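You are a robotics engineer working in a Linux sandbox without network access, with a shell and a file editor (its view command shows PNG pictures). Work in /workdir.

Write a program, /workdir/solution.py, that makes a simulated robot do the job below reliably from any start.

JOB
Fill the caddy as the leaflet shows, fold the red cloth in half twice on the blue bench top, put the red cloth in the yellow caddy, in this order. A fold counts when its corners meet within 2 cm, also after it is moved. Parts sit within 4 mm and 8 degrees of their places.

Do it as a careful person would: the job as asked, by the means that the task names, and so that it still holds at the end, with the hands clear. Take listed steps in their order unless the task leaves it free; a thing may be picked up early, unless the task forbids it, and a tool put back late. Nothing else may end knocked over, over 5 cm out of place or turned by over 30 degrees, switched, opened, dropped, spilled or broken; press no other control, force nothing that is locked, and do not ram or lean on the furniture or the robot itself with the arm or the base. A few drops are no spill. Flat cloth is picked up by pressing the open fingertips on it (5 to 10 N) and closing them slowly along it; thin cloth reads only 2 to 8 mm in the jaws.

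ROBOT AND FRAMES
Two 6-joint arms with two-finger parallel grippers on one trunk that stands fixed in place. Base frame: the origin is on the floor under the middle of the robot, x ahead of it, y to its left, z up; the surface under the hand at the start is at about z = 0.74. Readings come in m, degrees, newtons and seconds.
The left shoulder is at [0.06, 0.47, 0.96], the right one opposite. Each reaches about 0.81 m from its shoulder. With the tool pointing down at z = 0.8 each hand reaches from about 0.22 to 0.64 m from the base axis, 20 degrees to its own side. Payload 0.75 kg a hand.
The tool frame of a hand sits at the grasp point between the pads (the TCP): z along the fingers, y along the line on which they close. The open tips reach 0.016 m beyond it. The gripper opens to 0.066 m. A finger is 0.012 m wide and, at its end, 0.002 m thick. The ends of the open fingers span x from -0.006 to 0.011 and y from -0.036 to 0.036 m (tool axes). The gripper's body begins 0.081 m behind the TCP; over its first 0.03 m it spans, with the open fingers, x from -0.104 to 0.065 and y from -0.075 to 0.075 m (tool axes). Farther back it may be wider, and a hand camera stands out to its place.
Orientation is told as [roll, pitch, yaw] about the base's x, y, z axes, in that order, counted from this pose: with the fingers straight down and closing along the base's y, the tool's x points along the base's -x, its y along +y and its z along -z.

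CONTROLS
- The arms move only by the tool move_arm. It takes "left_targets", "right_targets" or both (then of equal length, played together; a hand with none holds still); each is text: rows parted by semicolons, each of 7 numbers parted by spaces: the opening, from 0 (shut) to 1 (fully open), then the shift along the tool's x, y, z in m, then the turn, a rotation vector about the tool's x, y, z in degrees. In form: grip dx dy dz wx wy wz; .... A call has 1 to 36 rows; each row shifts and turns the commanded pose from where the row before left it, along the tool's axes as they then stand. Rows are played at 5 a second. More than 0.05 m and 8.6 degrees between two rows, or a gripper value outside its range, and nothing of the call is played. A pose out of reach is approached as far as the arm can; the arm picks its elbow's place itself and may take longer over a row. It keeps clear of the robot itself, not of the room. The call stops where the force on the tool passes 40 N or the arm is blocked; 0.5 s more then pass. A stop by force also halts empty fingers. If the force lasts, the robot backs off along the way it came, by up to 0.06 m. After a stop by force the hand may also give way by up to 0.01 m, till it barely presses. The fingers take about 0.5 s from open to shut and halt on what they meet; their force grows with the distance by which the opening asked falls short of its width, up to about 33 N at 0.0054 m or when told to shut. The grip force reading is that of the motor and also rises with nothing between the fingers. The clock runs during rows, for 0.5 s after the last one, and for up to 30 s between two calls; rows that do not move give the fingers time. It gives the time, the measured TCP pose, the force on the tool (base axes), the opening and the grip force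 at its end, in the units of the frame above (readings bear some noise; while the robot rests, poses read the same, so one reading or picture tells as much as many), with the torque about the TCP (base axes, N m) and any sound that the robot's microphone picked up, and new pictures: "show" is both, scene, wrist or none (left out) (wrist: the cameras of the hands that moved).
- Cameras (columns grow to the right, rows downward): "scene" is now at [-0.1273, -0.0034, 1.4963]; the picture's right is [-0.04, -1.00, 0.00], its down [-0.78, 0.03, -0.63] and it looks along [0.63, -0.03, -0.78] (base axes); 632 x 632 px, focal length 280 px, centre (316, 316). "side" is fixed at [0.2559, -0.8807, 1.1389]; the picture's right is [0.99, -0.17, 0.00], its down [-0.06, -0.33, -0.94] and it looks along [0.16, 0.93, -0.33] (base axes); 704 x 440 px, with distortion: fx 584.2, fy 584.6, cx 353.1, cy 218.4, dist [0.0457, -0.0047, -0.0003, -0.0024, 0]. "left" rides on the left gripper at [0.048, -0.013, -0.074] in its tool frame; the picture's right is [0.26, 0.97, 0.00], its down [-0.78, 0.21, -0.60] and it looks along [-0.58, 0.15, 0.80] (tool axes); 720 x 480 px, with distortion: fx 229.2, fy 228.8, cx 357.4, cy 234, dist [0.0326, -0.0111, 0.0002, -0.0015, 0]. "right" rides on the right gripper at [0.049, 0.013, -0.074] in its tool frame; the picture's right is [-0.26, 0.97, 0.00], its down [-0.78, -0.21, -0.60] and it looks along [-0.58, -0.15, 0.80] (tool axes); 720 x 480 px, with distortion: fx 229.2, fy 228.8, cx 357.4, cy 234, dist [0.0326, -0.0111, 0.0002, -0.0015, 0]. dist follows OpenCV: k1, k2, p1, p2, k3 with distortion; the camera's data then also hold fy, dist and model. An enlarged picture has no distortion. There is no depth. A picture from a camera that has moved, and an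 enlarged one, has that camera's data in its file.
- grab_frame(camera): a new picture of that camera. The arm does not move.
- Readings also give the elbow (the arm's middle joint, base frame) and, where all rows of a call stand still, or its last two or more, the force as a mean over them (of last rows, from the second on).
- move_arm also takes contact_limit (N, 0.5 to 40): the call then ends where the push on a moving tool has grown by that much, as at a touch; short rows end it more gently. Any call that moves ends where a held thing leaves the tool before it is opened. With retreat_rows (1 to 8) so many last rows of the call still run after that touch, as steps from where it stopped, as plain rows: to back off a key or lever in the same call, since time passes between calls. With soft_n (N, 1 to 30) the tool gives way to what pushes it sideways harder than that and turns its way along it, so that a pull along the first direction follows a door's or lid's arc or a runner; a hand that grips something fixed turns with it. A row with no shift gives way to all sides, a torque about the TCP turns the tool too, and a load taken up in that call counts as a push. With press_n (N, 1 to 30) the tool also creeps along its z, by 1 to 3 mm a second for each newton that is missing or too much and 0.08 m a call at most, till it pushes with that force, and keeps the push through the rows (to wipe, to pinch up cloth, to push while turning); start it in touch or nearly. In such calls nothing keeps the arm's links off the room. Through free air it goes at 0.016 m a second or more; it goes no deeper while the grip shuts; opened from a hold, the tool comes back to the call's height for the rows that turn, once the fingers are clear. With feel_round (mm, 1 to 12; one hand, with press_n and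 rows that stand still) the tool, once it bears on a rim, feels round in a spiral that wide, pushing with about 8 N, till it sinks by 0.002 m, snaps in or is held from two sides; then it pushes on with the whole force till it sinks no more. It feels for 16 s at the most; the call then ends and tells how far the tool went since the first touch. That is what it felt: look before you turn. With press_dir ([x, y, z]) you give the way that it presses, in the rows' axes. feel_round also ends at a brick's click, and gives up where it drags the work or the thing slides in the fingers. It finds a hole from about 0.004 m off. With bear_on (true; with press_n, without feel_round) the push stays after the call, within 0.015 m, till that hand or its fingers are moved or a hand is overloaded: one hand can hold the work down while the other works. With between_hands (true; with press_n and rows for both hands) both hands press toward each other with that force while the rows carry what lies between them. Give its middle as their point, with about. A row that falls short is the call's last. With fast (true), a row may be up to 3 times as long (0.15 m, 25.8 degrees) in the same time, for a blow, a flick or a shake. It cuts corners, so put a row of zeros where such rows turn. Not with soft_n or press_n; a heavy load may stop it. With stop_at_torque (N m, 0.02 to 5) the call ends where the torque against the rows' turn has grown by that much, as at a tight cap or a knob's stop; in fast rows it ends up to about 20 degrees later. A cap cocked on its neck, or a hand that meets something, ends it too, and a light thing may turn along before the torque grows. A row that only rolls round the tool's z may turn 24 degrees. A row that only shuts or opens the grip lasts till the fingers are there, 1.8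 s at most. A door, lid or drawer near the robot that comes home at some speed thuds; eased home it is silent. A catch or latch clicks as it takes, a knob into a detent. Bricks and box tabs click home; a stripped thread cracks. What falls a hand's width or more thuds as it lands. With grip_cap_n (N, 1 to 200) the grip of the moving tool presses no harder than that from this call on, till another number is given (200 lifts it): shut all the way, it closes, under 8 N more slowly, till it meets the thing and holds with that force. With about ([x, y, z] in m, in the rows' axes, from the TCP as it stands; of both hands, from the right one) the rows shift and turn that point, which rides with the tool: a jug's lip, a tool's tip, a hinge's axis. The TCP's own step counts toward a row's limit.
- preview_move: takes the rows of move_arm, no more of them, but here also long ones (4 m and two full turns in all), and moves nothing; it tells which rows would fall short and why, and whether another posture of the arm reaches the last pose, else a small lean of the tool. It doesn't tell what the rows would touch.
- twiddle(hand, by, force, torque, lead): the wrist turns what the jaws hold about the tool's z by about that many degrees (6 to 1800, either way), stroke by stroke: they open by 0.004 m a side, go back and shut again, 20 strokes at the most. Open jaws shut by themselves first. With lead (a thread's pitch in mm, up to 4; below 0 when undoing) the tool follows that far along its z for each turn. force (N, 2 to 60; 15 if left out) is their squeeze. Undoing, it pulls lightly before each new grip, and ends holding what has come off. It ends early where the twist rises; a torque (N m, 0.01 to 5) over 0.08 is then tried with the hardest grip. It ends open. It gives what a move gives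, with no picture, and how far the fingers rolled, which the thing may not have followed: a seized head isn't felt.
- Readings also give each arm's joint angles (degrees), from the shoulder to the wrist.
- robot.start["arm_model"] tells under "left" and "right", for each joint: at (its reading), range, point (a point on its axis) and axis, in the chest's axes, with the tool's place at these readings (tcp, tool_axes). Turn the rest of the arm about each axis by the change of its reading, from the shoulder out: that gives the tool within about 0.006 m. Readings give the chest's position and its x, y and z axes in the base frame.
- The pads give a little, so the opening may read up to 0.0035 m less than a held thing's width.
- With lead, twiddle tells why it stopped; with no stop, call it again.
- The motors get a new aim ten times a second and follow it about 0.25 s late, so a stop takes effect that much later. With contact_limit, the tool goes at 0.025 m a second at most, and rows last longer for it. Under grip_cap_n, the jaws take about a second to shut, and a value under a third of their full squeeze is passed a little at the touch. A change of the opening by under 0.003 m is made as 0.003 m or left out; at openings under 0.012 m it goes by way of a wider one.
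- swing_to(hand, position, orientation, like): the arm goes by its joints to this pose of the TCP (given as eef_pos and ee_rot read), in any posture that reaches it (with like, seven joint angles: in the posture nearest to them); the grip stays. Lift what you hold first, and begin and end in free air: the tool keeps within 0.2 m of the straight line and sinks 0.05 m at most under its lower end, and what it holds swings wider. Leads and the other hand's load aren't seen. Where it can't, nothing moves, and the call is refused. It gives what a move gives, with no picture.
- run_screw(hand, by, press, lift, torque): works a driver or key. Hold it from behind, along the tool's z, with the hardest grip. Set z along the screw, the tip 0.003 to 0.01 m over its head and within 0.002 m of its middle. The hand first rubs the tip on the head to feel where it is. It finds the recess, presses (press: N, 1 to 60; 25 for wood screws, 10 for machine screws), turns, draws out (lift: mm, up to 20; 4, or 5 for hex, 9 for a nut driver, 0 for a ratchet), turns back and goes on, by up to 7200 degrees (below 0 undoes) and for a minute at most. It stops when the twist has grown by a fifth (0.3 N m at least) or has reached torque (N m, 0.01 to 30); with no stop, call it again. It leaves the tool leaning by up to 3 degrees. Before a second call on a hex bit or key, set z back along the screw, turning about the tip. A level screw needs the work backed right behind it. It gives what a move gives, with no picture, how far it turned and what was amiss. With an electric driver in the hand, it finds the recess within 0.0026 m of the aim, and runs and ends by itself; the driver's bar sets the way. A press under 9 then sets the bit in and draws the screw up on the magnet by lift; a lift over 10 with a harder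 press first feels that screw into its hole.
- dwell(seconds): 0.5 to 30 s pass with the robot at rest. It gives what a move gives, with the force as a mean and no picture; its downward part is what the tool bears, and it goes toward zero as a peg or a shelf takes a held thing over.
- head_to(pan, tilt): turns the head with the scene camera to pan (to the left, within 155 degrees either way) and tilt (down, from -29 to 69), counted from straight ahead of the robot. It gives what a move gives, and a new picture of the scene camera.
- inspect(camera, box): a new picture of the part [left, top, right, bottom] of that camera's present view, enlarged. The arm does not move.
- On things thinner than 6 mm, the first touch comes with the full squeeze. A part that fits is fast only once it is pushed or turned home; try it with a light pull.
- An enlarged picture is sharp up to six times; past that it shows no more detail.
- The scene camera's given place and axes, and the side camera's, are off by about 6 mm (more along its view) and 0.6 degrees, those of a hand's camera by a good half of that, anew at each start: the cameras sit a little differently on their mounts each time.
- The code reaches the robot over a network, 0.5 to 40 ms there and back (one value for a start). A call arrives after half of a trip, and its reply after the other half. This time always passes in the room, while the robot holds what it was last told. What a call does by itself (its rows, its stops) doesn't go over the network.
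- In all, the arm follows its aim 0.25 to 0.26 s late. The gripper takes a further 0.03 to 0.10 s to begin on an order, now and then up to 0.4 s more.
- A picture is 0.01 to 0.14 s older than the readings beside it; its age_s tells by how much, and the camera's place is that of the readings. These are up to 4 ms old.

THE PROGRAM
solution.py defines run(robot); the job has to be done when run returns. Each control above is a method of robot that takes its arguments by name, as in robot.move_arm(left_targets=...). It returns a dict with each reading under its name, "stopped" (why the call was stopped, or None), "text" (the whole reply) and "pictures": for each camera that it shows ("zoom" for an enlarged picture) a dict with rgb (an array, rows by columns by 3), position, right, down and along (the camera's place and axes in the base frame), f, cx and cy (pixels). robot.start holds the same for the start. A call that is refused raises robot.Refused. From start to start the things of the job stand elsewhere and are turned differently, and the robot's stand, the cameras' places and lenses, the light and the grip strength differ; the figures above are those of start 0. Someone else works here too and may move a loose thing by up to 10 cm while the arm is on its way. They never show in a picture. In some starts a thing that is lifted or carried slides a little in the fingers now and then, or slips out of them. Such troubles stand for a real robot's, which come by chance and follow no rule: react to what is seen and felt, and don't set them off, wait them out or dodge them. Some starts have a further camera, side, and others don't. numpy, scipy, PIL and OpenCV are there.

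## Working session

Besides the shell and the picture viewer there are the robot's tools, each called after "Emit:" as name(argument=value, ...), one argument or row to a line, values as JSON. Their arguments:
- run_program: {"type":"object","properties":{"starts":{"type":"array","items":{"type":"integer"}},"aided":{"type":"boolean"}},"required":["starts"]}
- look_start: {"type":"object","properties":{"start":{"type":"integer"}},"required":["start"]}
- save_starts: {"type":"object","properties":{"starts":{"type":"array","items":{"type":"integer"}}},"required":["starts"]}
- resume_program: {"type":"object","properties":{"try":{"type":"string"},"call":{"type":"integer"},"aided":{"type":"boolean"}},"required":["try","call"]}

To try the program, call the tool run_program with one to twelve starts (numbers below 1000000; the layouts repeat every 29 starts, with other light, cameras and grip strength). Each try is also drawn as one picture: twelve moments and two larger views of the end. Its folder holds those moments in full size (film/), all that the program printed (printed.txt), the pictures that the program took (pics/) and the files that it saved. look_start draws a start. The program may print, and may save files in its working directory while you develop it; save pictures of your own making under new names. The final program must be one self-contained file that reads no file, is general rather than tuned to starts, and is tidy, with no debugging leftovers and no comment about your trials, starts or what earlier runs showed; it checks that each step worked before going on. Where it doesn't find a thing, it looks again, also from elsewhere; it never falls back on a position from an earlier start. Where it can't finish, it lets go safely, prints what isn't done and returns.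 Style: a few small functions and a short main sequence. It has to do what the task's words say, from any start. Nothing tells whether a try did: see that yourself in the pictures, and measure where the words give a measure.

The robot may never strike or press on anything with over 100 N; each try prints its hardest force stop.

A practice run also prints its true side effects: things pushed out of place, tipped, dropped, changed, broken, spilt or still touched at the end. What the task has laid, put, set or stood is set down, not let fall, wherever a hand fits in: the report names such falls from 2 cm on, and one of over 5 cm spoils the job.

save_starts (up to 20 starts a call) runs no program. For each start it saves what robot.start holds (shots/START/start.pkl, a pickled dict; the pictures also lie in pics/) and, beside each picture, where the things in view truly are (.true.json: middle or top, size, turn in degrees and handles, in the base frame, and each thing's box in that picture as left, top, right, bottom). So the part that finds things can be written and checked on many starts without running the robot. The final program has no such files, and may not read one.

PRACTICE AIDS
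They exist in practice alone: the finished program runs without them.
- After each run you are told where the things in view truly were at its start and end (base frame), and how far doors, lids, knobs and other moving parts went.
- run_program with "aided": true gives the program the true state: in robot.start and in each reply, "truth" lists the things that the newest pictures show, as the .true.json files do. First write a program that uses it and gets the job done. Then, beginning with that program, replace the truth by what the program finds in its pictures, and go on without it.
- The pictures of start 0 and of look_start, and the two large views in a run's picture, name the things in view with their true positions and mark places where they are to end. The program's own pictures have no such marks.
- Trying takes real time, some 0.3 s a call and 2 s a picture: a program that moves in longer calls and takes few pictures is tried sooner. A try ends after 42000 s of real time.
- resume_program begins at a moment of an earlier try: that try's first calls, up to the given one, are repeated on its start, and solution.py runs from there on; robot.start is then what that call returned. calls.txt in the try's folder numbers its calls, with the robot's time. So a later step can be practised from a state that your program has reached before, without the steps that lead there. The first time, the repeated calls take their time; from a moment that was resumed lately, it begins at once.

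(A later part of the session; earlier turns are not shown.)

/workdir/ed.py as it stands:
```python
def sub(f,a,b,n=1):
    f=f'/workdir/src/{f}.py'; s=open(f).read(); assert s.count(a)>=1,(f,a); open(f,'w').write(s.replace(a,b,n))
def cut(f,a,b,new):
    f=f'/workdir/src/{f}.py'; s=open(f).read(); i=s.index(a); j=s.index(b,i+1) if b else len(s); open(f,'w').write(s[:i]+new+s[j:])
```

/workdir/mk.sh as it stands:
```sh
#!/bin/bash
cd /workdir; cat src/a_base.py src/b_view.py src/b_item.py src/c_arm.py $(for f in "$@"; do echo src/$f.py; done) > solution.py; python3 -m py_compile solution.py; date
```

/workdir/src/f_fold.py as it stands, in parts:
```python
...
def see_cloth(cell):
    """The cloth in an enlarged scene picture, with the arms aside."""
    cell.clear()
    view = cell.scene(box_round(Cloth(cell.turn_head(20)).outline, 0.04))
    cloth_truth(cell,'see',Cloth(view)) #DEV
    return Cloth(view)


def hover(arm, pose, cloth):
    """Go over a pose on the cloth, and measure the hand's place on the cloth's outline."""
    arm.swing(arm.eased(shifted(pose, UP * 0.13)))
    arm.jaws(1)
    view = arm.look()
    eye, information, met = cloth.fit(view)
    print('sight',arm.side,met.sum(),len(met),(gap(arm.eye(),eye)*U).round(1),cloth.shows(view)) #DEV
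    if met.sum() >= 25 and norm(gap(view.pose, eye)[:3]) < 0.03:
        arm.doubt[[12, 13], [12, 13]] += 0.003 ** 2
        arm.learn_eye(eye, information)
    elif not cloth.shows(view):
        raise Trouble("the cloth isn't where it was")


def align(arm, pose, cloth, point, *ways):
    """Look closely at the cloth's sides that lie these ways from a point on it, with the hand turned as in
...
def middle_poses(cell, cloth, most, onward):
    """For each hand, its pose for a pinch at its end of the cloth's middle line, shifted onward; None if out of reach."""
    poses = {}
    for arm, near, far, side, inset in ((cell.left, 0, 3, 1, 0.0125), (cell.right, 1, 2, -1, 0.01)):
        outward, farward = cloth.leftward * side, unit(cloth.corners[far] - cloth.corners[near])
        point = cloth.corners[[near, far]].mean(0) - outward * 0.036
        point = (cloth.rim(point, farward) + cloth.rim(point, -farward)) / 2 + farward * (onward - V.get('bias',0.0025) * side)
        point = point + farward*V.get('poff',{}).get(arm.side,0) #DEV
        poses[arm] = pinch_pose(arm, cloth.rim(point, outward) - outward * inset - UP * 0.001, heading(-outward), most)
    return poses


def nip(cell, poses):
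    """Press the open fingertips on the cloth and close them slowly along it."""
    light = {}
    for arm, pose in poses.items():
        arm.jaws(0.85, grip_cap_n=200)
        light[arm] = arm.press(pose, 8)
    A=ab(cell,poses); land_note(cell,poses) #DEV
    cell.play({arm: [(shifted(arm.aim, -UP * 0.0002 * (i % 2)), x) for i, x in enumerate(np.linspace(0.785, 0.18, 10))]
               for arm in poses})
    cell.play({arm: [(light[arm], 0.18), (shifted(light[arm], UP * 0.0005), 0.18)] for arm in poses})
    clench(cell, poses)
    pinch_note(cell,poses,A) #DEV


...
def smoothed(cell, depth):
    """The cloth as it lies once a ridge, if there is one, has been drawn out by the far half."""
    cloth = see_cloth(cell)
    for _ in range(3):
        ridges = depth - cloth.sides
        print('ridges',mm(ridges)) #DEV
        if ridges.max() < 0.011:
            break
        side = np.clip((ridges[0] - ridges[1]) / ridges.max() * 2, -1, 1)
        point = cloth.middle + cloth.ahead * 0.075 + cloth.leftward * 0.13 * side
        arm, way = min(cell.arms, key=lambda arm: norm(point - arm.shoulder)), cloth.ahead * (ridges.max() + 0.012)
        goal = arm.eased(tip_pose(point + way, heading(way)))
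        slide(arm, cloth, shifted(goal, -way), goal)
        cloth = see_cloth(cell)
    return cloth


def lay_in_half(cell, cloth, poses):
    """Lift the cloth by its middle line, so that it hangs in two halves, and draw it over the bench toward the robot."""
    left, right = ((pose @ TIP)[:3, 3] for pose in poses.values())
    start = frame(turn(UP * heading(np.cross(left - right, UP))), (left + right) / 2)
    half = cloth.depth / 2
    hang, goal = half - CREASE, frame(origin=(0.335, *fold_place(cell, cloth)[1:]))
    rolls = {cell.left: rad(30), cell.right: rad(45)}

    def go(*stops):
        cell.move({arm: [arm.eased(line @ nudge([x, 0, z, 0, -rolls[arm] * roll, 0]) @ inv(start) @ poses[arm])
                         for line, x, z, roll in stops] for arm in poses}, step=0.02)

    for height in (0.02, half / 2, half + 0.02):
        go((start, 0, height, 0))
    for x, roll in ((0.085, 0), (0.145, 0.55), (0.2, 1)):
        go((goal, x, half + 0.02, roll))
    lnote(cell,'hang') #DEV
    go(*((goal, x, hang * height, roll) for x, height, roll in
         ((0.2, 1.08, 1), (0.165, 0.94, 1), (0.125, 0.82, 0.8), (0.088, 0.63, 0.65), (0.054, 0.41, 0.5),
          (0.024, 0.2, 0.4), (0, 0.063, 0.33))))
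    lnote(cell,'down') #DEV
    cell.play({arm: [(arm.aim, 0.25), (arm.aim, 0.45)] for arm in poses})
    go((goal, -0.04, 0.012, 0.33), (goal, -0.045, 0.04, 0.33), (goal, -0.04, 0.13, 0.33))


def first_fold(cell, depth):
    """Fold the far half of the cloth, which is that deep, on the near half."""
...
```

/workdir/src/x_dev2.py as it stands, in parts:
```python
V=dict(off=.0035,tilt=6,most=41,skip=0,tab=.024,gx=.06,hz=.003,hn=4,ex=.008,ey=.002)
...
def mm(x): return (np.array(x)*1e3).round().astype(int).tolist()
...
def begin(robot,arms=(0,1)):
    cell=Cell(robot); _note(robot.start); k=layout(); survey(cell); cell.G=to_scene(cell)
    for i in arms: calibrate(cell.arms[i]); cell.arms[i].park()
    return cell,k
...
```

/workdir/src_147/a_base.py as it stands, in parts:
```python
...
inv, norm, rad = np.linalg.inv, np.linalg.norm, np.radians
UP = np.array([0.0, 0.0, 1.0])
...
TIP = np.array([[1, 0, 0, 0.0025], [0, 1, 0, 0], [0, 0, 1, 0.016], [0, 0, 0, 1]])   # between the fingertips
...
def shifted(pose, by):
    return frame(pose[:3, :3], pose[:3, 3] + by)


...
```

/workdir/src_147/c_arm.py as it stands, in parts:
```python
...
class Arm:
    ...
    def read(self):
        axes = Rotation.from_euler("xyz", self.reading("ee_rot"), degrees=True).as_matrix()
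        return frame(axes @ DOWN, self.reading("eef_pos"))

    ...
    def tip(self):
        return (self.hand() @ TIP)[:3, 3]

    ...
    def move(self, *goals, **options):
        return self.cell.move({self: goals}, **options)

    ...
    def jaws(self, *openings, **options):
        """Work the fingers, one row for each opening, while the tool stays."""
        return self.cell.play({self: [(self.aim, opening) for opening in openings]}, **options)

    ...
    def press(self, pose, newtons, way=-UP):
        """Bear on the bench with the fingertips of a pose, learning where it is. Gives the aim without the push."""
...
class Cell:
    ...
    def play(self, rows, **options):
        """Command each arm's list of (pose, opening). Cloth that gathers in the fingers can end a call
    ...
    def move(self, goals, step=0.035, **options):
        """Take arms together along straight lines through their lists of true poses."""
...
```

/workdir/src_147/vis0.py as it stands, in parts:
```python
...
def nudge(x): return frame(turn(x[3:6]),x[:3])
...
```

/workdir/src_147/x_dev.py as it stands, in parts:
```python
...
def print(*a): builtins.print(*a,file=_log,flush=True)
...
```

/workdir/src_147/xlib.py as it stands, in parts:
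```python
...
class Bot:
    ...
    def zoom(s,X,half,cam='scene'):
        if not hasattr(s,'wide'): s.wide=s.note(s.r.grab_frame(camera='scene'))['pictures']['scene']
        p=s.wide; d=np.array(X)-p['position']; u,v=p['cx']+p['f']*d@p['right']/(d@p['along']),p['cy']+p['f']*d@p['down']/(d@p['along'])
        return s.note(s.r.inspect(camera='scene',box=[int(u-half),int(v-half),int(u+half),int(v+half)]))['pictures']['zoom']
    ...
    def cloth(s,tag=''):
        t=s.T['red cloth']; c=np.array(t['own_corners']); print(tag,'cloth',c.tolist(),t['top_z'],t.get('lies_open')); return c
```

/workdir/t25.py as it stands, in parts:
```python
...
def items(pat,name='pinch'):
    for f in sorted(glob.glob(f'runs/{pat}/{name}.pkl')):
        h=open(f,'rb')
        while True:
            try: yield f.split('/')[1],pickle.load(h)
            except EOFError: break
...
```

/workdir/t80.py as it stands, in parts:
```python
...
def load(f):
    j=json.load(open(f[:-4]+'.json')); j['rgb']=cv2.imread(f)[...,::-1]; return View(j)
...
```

View /workdir/m1.png

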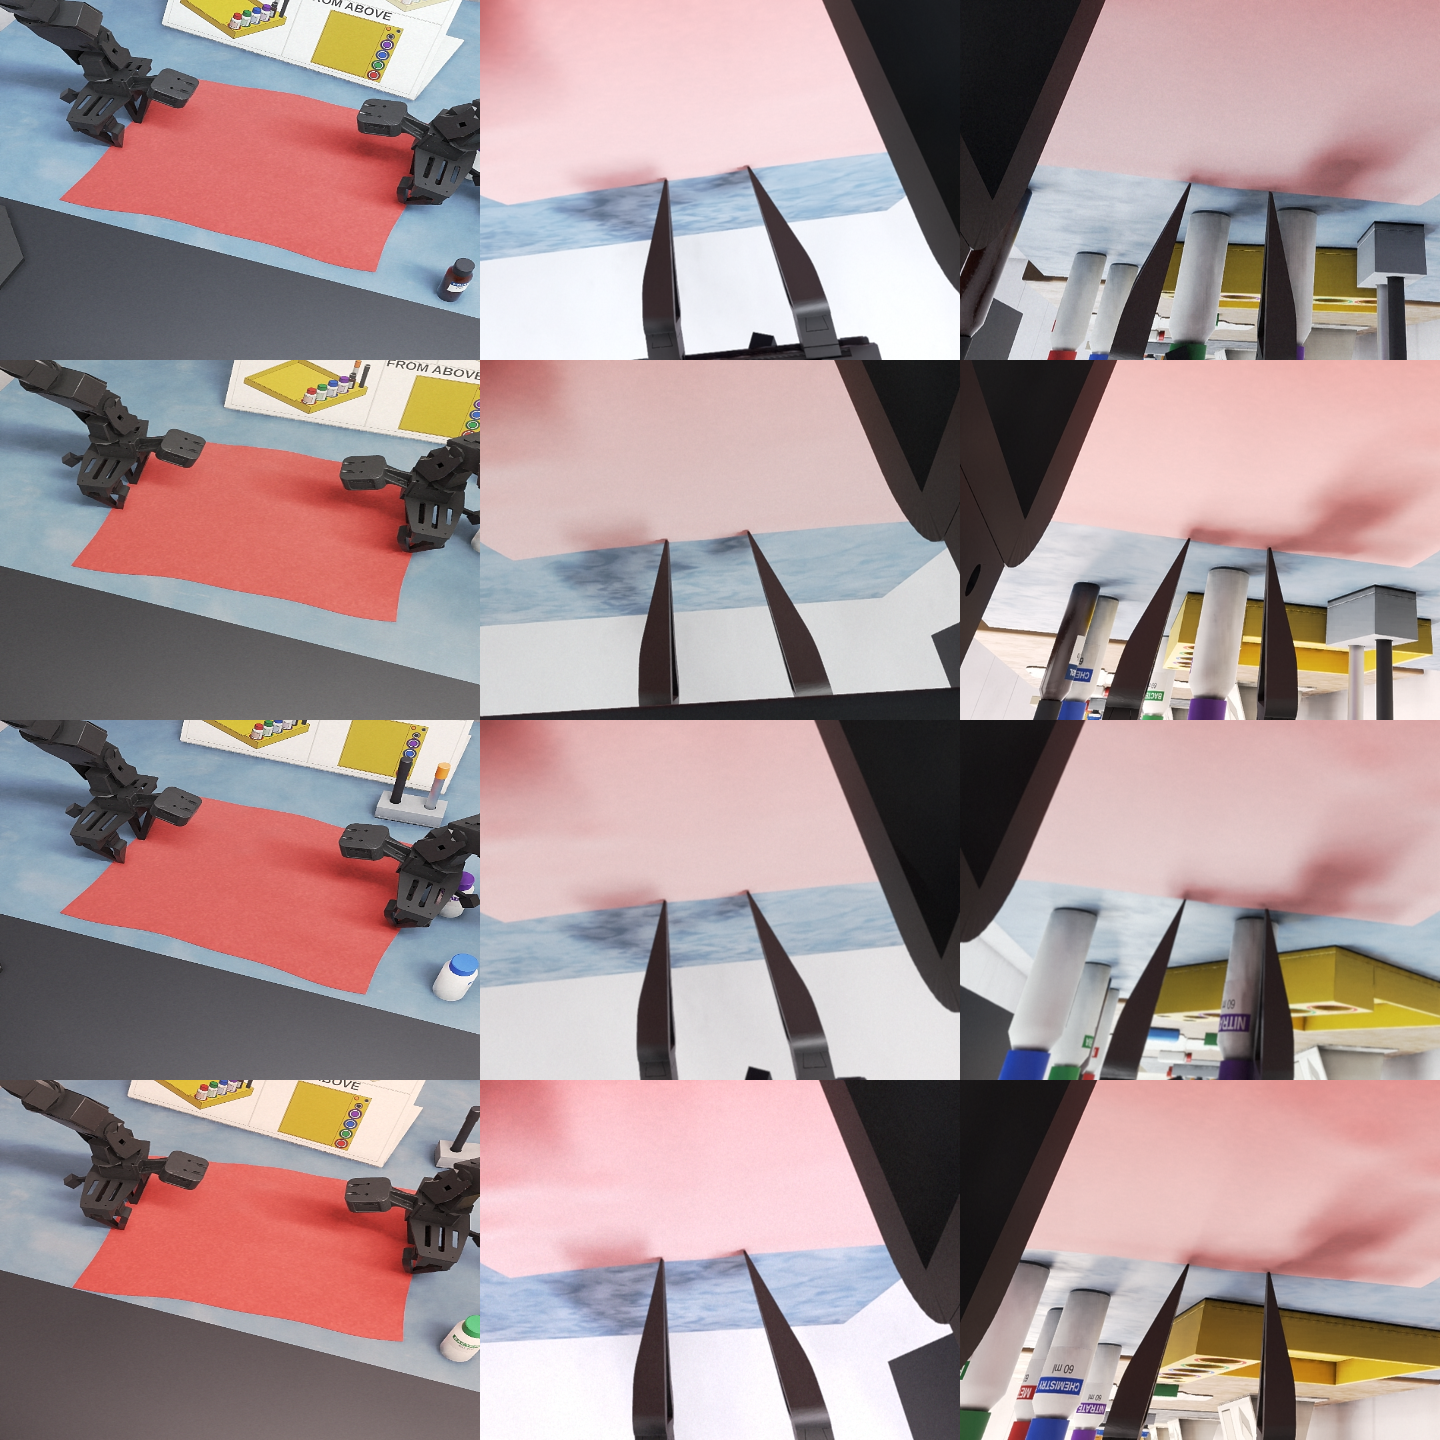

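```bash
cd /workdir && grep -E "^L " runs/148_start{311,259,312,313}/log.txt runs/145_start299/log.txt runs/136_start252/log.txt runs/144_start289/log.txt| cut -c10-170; python3 - <<'E'
import glob,cv2,numpy as np
ims=[]
for d in ('311','312'):
    fs=sorted(glob.glob('/workdir/runs/148_start'+d+'/pics/*zoom.png'))
    ims.append(np.hstack([cv2.resize(cv2.imread(f),(520,520)) for f in fs[-3:]]))
cv2.imwrite('/workdir/m1.png',np.vstack(ims))
E
```

```text
start311/log.txt:L hang left [6, 22, -128] [17, 4, -124] right [4, -4, -134] [7, -19, -108] pairs 21 30 bend [0.52, 0.65]
start311/log.txt:L down left [119, 25, -8] [126, 7, -6] right [131, 2, -9] [115, -15, -9] pairs 19 23 bend [0.23, 0.68]
start259/log.txt:L hang left [17, 26, -128] [30, 10, -122] right [14, 0, -133] [37, -14, -119] pairs 21 31 bend [0.52, 0.6]
start259/log.txt:L down left [131, 25, -7] [138, 13, -6] right [116, 0, -9] [130, -12, -7] pairs 14 18 bend [0.21, 0.59]
start312/log.txt:L hang left [4, 25, -131] [12, 10, -125] right [1, 2, -133] [39, -10, -118] pairs 18 43 bend [0.52, 0.64]
start312/log.txt:L down left [131, 26, -9] [134, 14, -8] right [131, 6, -6] [130, -6, -6] pairs 12 12 bend [0.23, 0.69]
start313/log.txt:L hang left [16, 25, -126] [23, 14, -120] right [5, 8, -133] [15, -4, -126] pairs 14 17 bend [0.52, 0.63]
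start313/log.txt:L down left [127, 21, -8] [130, 9, -7] right [125, -1, -15] [126, -13, -14] pairs 12 12 bend [0.23, 0.7]
start299/log.txt:L hang left [21, 17, -130] [33, 0, -125] right [18, -2, -136] [23, -19, -114] pairs 21 28 bend [0.54, 0.65]
start299/log.txt:L down left [133, 19, -10] [137, 2, -8] right [138, -1, -10] [122, -18, -10] pairs 18 23 bend [0.22, 0.7]
start252/log.txt:L hang left [17, 22, -130] [31, 6, -125] right [13, -1, -133] [10, -15, -113] pairs 22 25 bend [0.51, 0.63]
start252/log.txt:L down left [129, 19, -8] [132, 3, -6] right [129, -2, -12] [116, -15, -11] pairs 16 19 bend [0.23, 0.69]
start289/log.txt:L hang left [-6, 25, -130] [18, 12, -124] right [18, 1, -132] [24, -11, -128] pairs 28 14 bend [0.52, 0.63]
start289/log.txt:L down left [117, 31, -10] [129, 17, -9] right [124, 3, -10] [128, -9, -9] pairs 18 13 bend [0.24, 0.71]
```

View /workdir/m1.png

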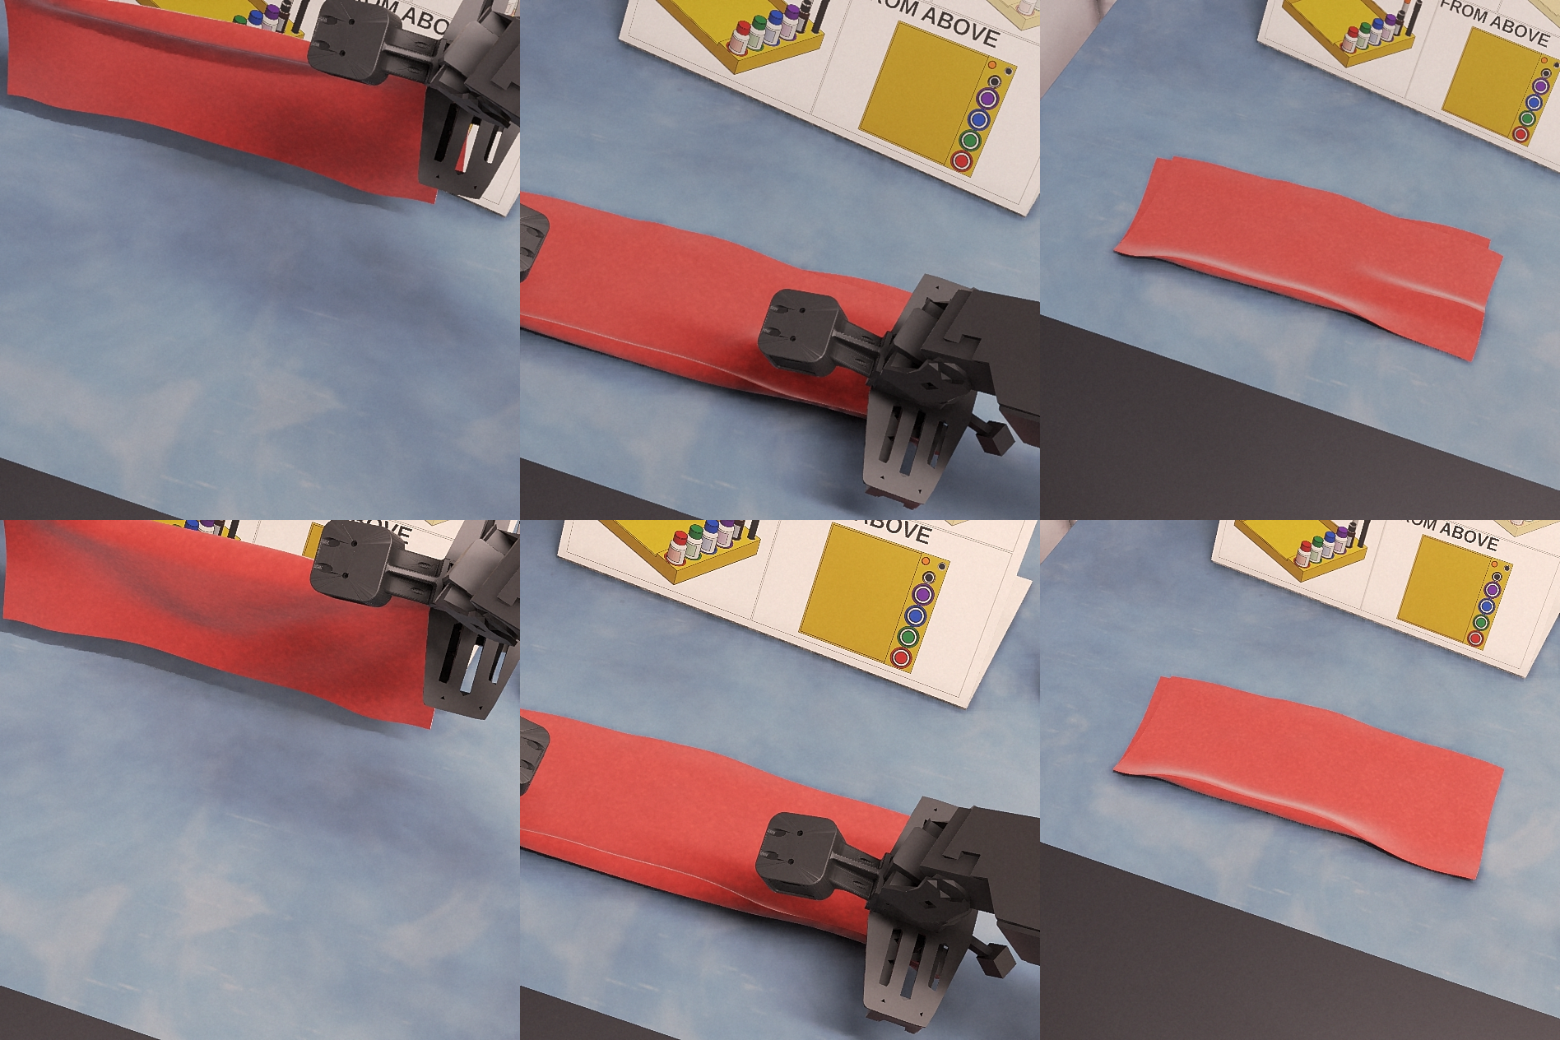

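```bash
cd /workdir && cat > t87.py <<'E'
import glob,cv2,numpy as np,re,sys,json
def hang(d):
    fs=sorted(glob.glob(d+'/pics/*.png'),key=lambda f:int(f.split('/')[-1].split('_')[0]))
    J=[json.load(open(f[:-4]+'.json')) for f in fs]
    i=[k for k in range(8,len(fs)-3) if 'right' in fs[k] and ('left' in fs[k-1] or 'left' in fs[k-2])][-1]
    for k in range(i+3,len(fs)-2):
        if 'scene' in fs[k+2]: return fs[k]
rows=[]
for d in sorted(glob.glob('runs/'+sys.argv[1]+'*')):
    try: t=open(d+'/log.txt').read()
    except: continue
    P=re.findall(r'^L down left (\[.*?\]) (\[.*?\]) right (\[.*?\]) (\[.*?\])',t,re.M)
    if P: q=[np.array(eval(x)) for x in P[0]]; rows.append((d,np.r_[(q[1]-q[0])[:2],(q[3]-q[2])[:2]]))
rows.sort(key=lambda r:r[1][2]); n=len(rows)
if n>30: rows=rows[:12]+rows[n//2-3:n//2+3]+rows[-12:]
ims=[]
for d,r in rows:
    try: im=cv2.resize(cv2.imread(hang(d)),(360,360))[:170,:300].copy()
    except Exception as e: im=np.zeros((170,300,3),np.uint8)
    cv2.putText(im,d[5:].replace('start','')+' '+' '.join(map(str,r)),(4,160),0,.5,(0,255,0),1); ims.append(im)
while len(ims)%6: ims.append(ims[0]*0)
cv2.imwrite('m1.png',np.vstack([np.hstack(ims[i:i+6]) for i in range(0,len(ims),6)]))
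E
python3 t87.py '1[1-4]'
```

```text
(no output)
```

View /workdir/m1.png

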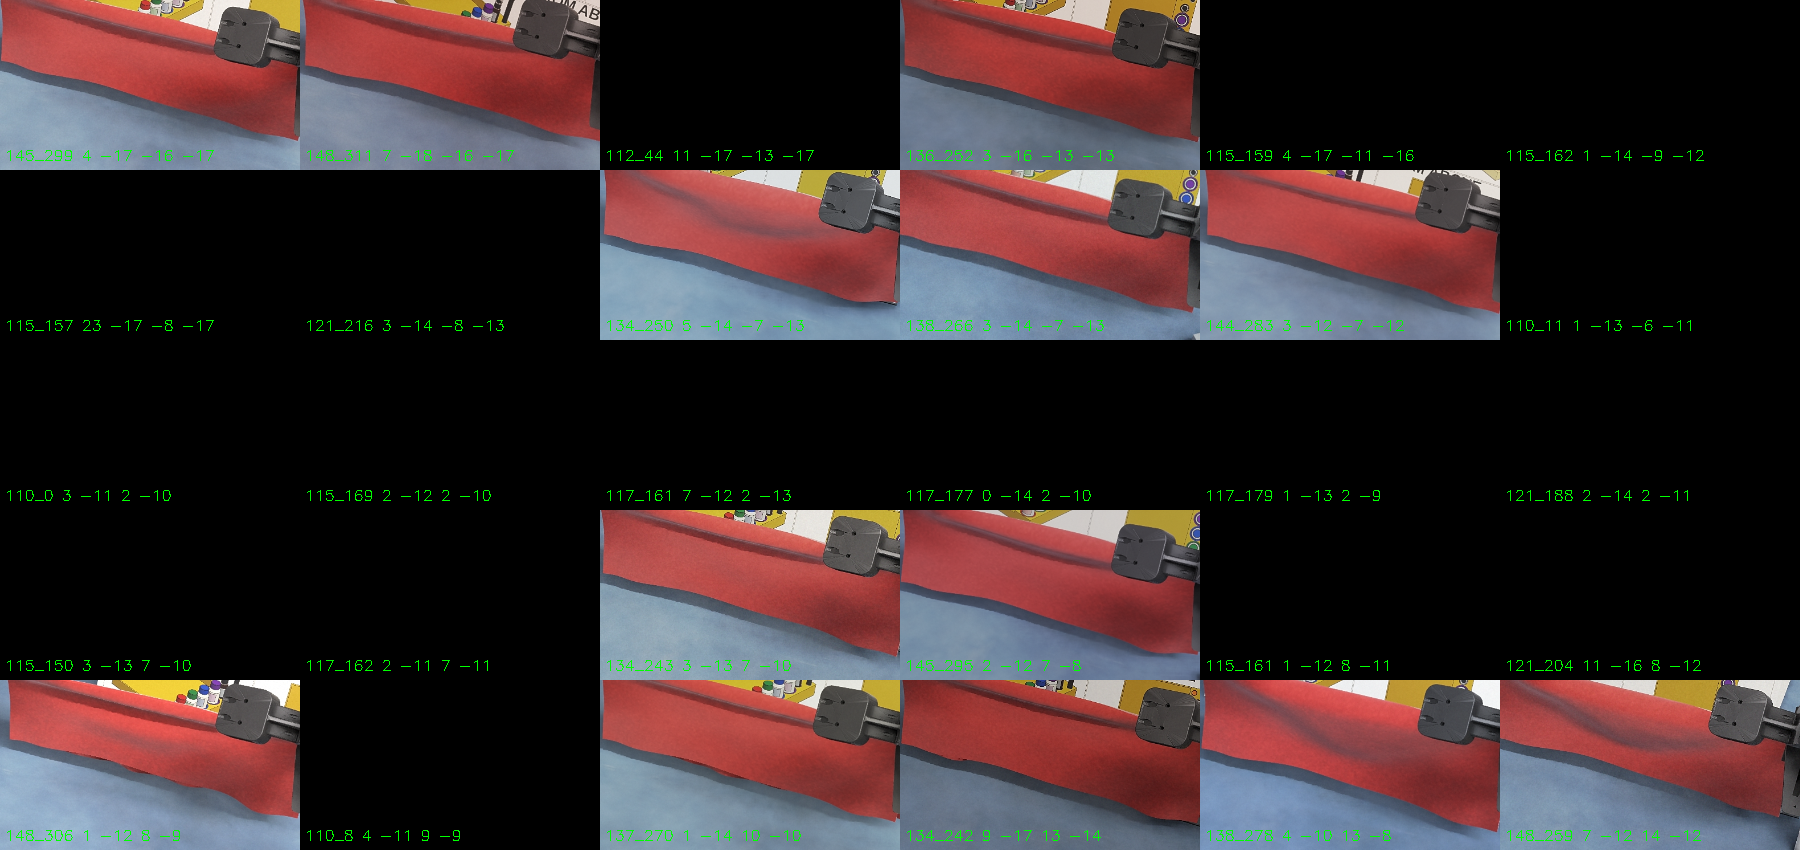

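```bash
cd /workdir && sed -i 's/^rows.sort.*/rows=[r for r in rows if glob.glob(r[0]+"\/pics\/*zoom.png")]; rows.sort(key=lambda r:max(np.hypot(*r[1][:2]),np.hypot(*r[1][2:]))); n=len(rows); print(n)/; s/^if n>30.*/if n>36: rows=rows[:24]+rows[-12:]/' t87.py; python3 t87.py '1[1-4]'
```

```text
82
```

View /workdir/m1.png

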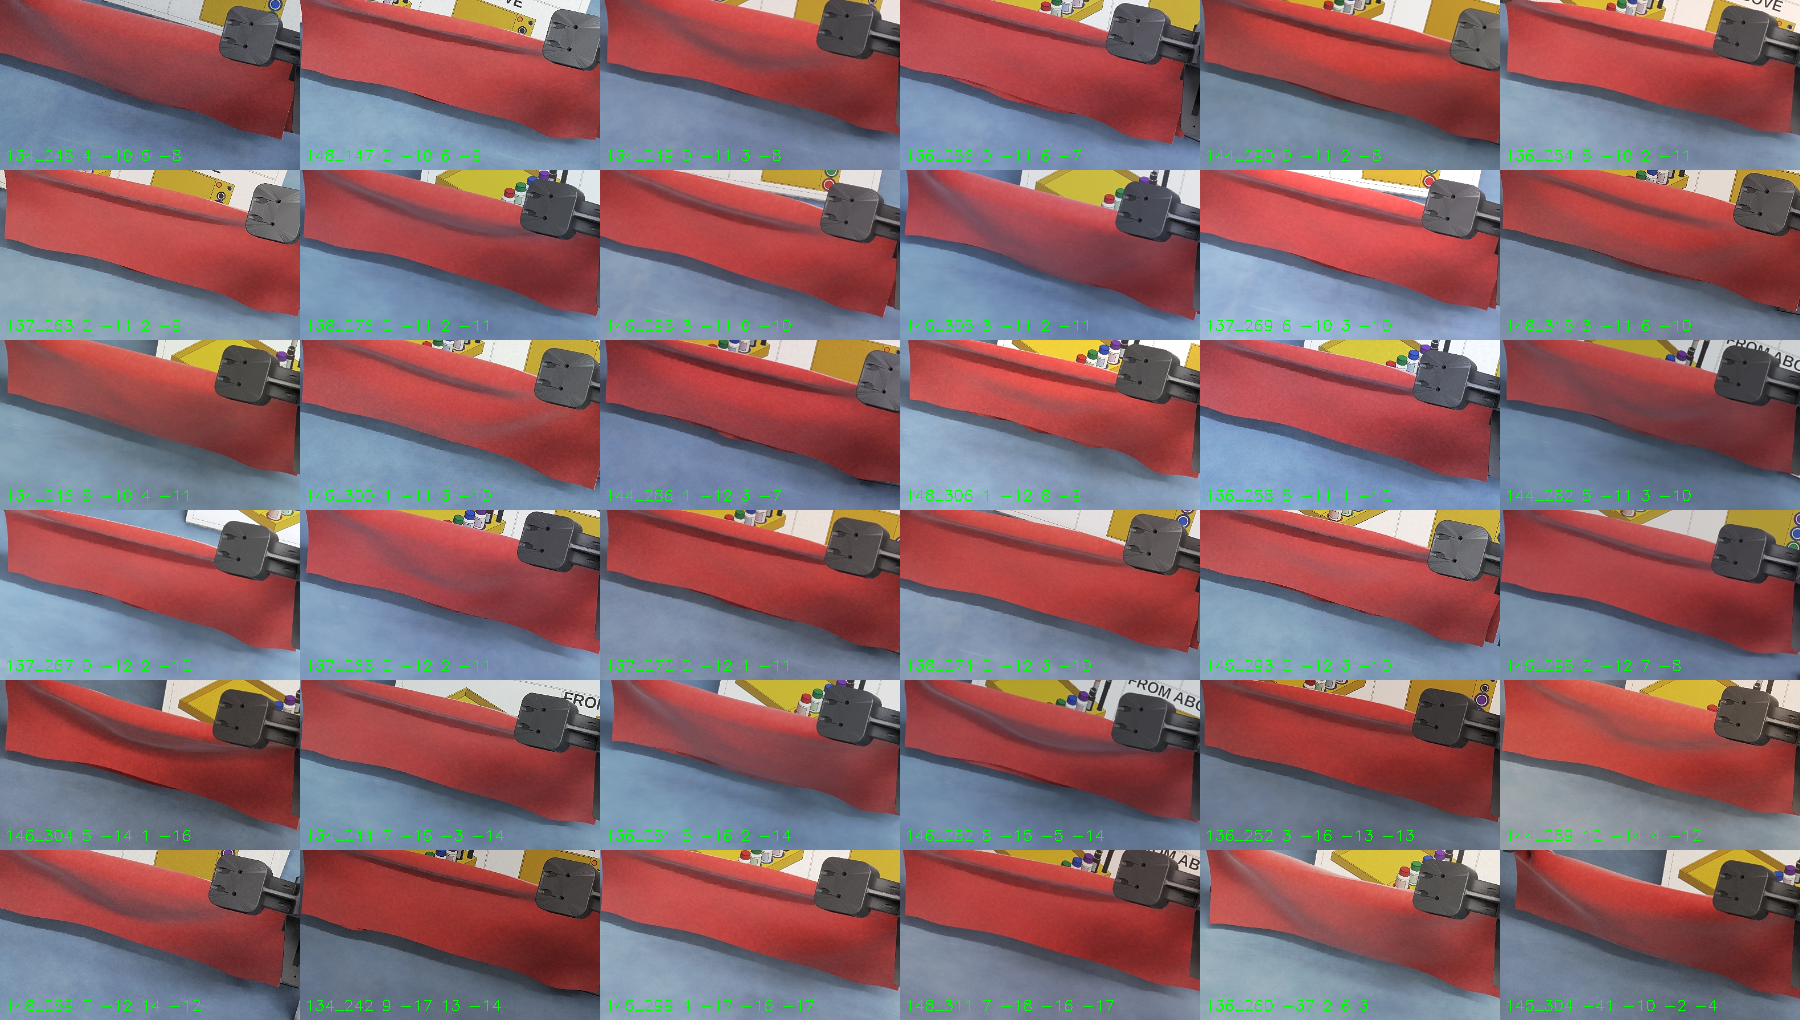

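```bash
cd /workdir && python3 - <<'E'
from ed import *
sub('f_fold',"V.get('bias',0.0025)","0.0015")
sub('f_fold','''def nip(cell, poses):
    """Press the open fingertips on the cloth and close them slowly along it."""
    light = {}
    for arm, pose in poses.items():
        arm.jaws(0.85, grip_cap_n=200)
        light[arm] = arm.press(pose, 8)
''','''def straddle(arm, pose):
    """Press the open fingertips on the cloth, anew if they land astray. Gives the aim without the push."""
    point, across = (pose @ TIP)[:3, 3], pose[:3, 1]
    arm.jaws(0.85, grip_cap_n=200)
    for within in (0.003, 0.003, np.inf):
        light = arm.press(pose, 8)
        astray = (arm.tip() - point) @ across
        print('astray',arm.side[0],mm(astray)) #DEV
        if abs(astray) < within:
            return light
        arm.cell.play({arm: [(shifted(light, UP * 0.012), arm.grip)]})
        pose = shifted(pose, -across * astray / 2)


def nip(cell, poses):
    """Close the pressing fingertips of both hands slowly along the cloth."""
    light = {arm: straddle(arm, pose) for arm, pose in poses.items()}
''')
sub('f_fold','''    """The cloth as it lies once a ridge, if there is one, has been drawn out by the far half."""''','''    """The cloth as it lies once its far half has drawn out any ridge, and drawn all of it from behind the robot's chest."""''')
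sub('f_fold','''        ridges = depth - cloth.sides
''','''        ridges = np.maximum(depth - cloth.sides, 0.243 - cloth.corners[:2, 0].min())
''')
sub('f_fold','''            hover(arm, pose, cloth)
        cell.cloth''','''            hover(arm, pose, cloth)
        align(cell.left, poses[cell.left], cloth, (poses[cell.left] @ TIP)[:3, 3] - cloth.leftward * 0.025, cloth.ahead)
        cell.left.move(shifted(poses[cell.left], UP * 0.06))
        cell.cloth''')
sub('f_fold','''    rolls = {cell.left: rad(30), cell.right: rad(45)}
''','''    rolls, slack = {cell.left: rad(30), cell.right: rad(45)}, {cell.left: -0.003, cell.right: 0.003}
''')
sub('f_fold',"nudge([x, 0, z, 0, -rolls","nudge([x, slack[arm], z, 0, -rolls")
E
cat > src/m4.py <<'E'
@guarded
def run(robot):
    global unpinch
    cell,k=begin(robot); real=unpinch
    if k in (14,15,16,22,23): V['poff']=dict(left=.017)
    if k in (12,): V['poff']=dict(left=-.016)
    def unpinch(c): V['poff']={}; real(c)
    flat=see_cloth(cell); first_fold(cell,flat.depth); see_cloth(cell)
E
./mk.sh d_fill e_haul f_fold x_dev x_dev2 m4
```

```text
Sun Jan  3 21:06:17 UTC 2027
```

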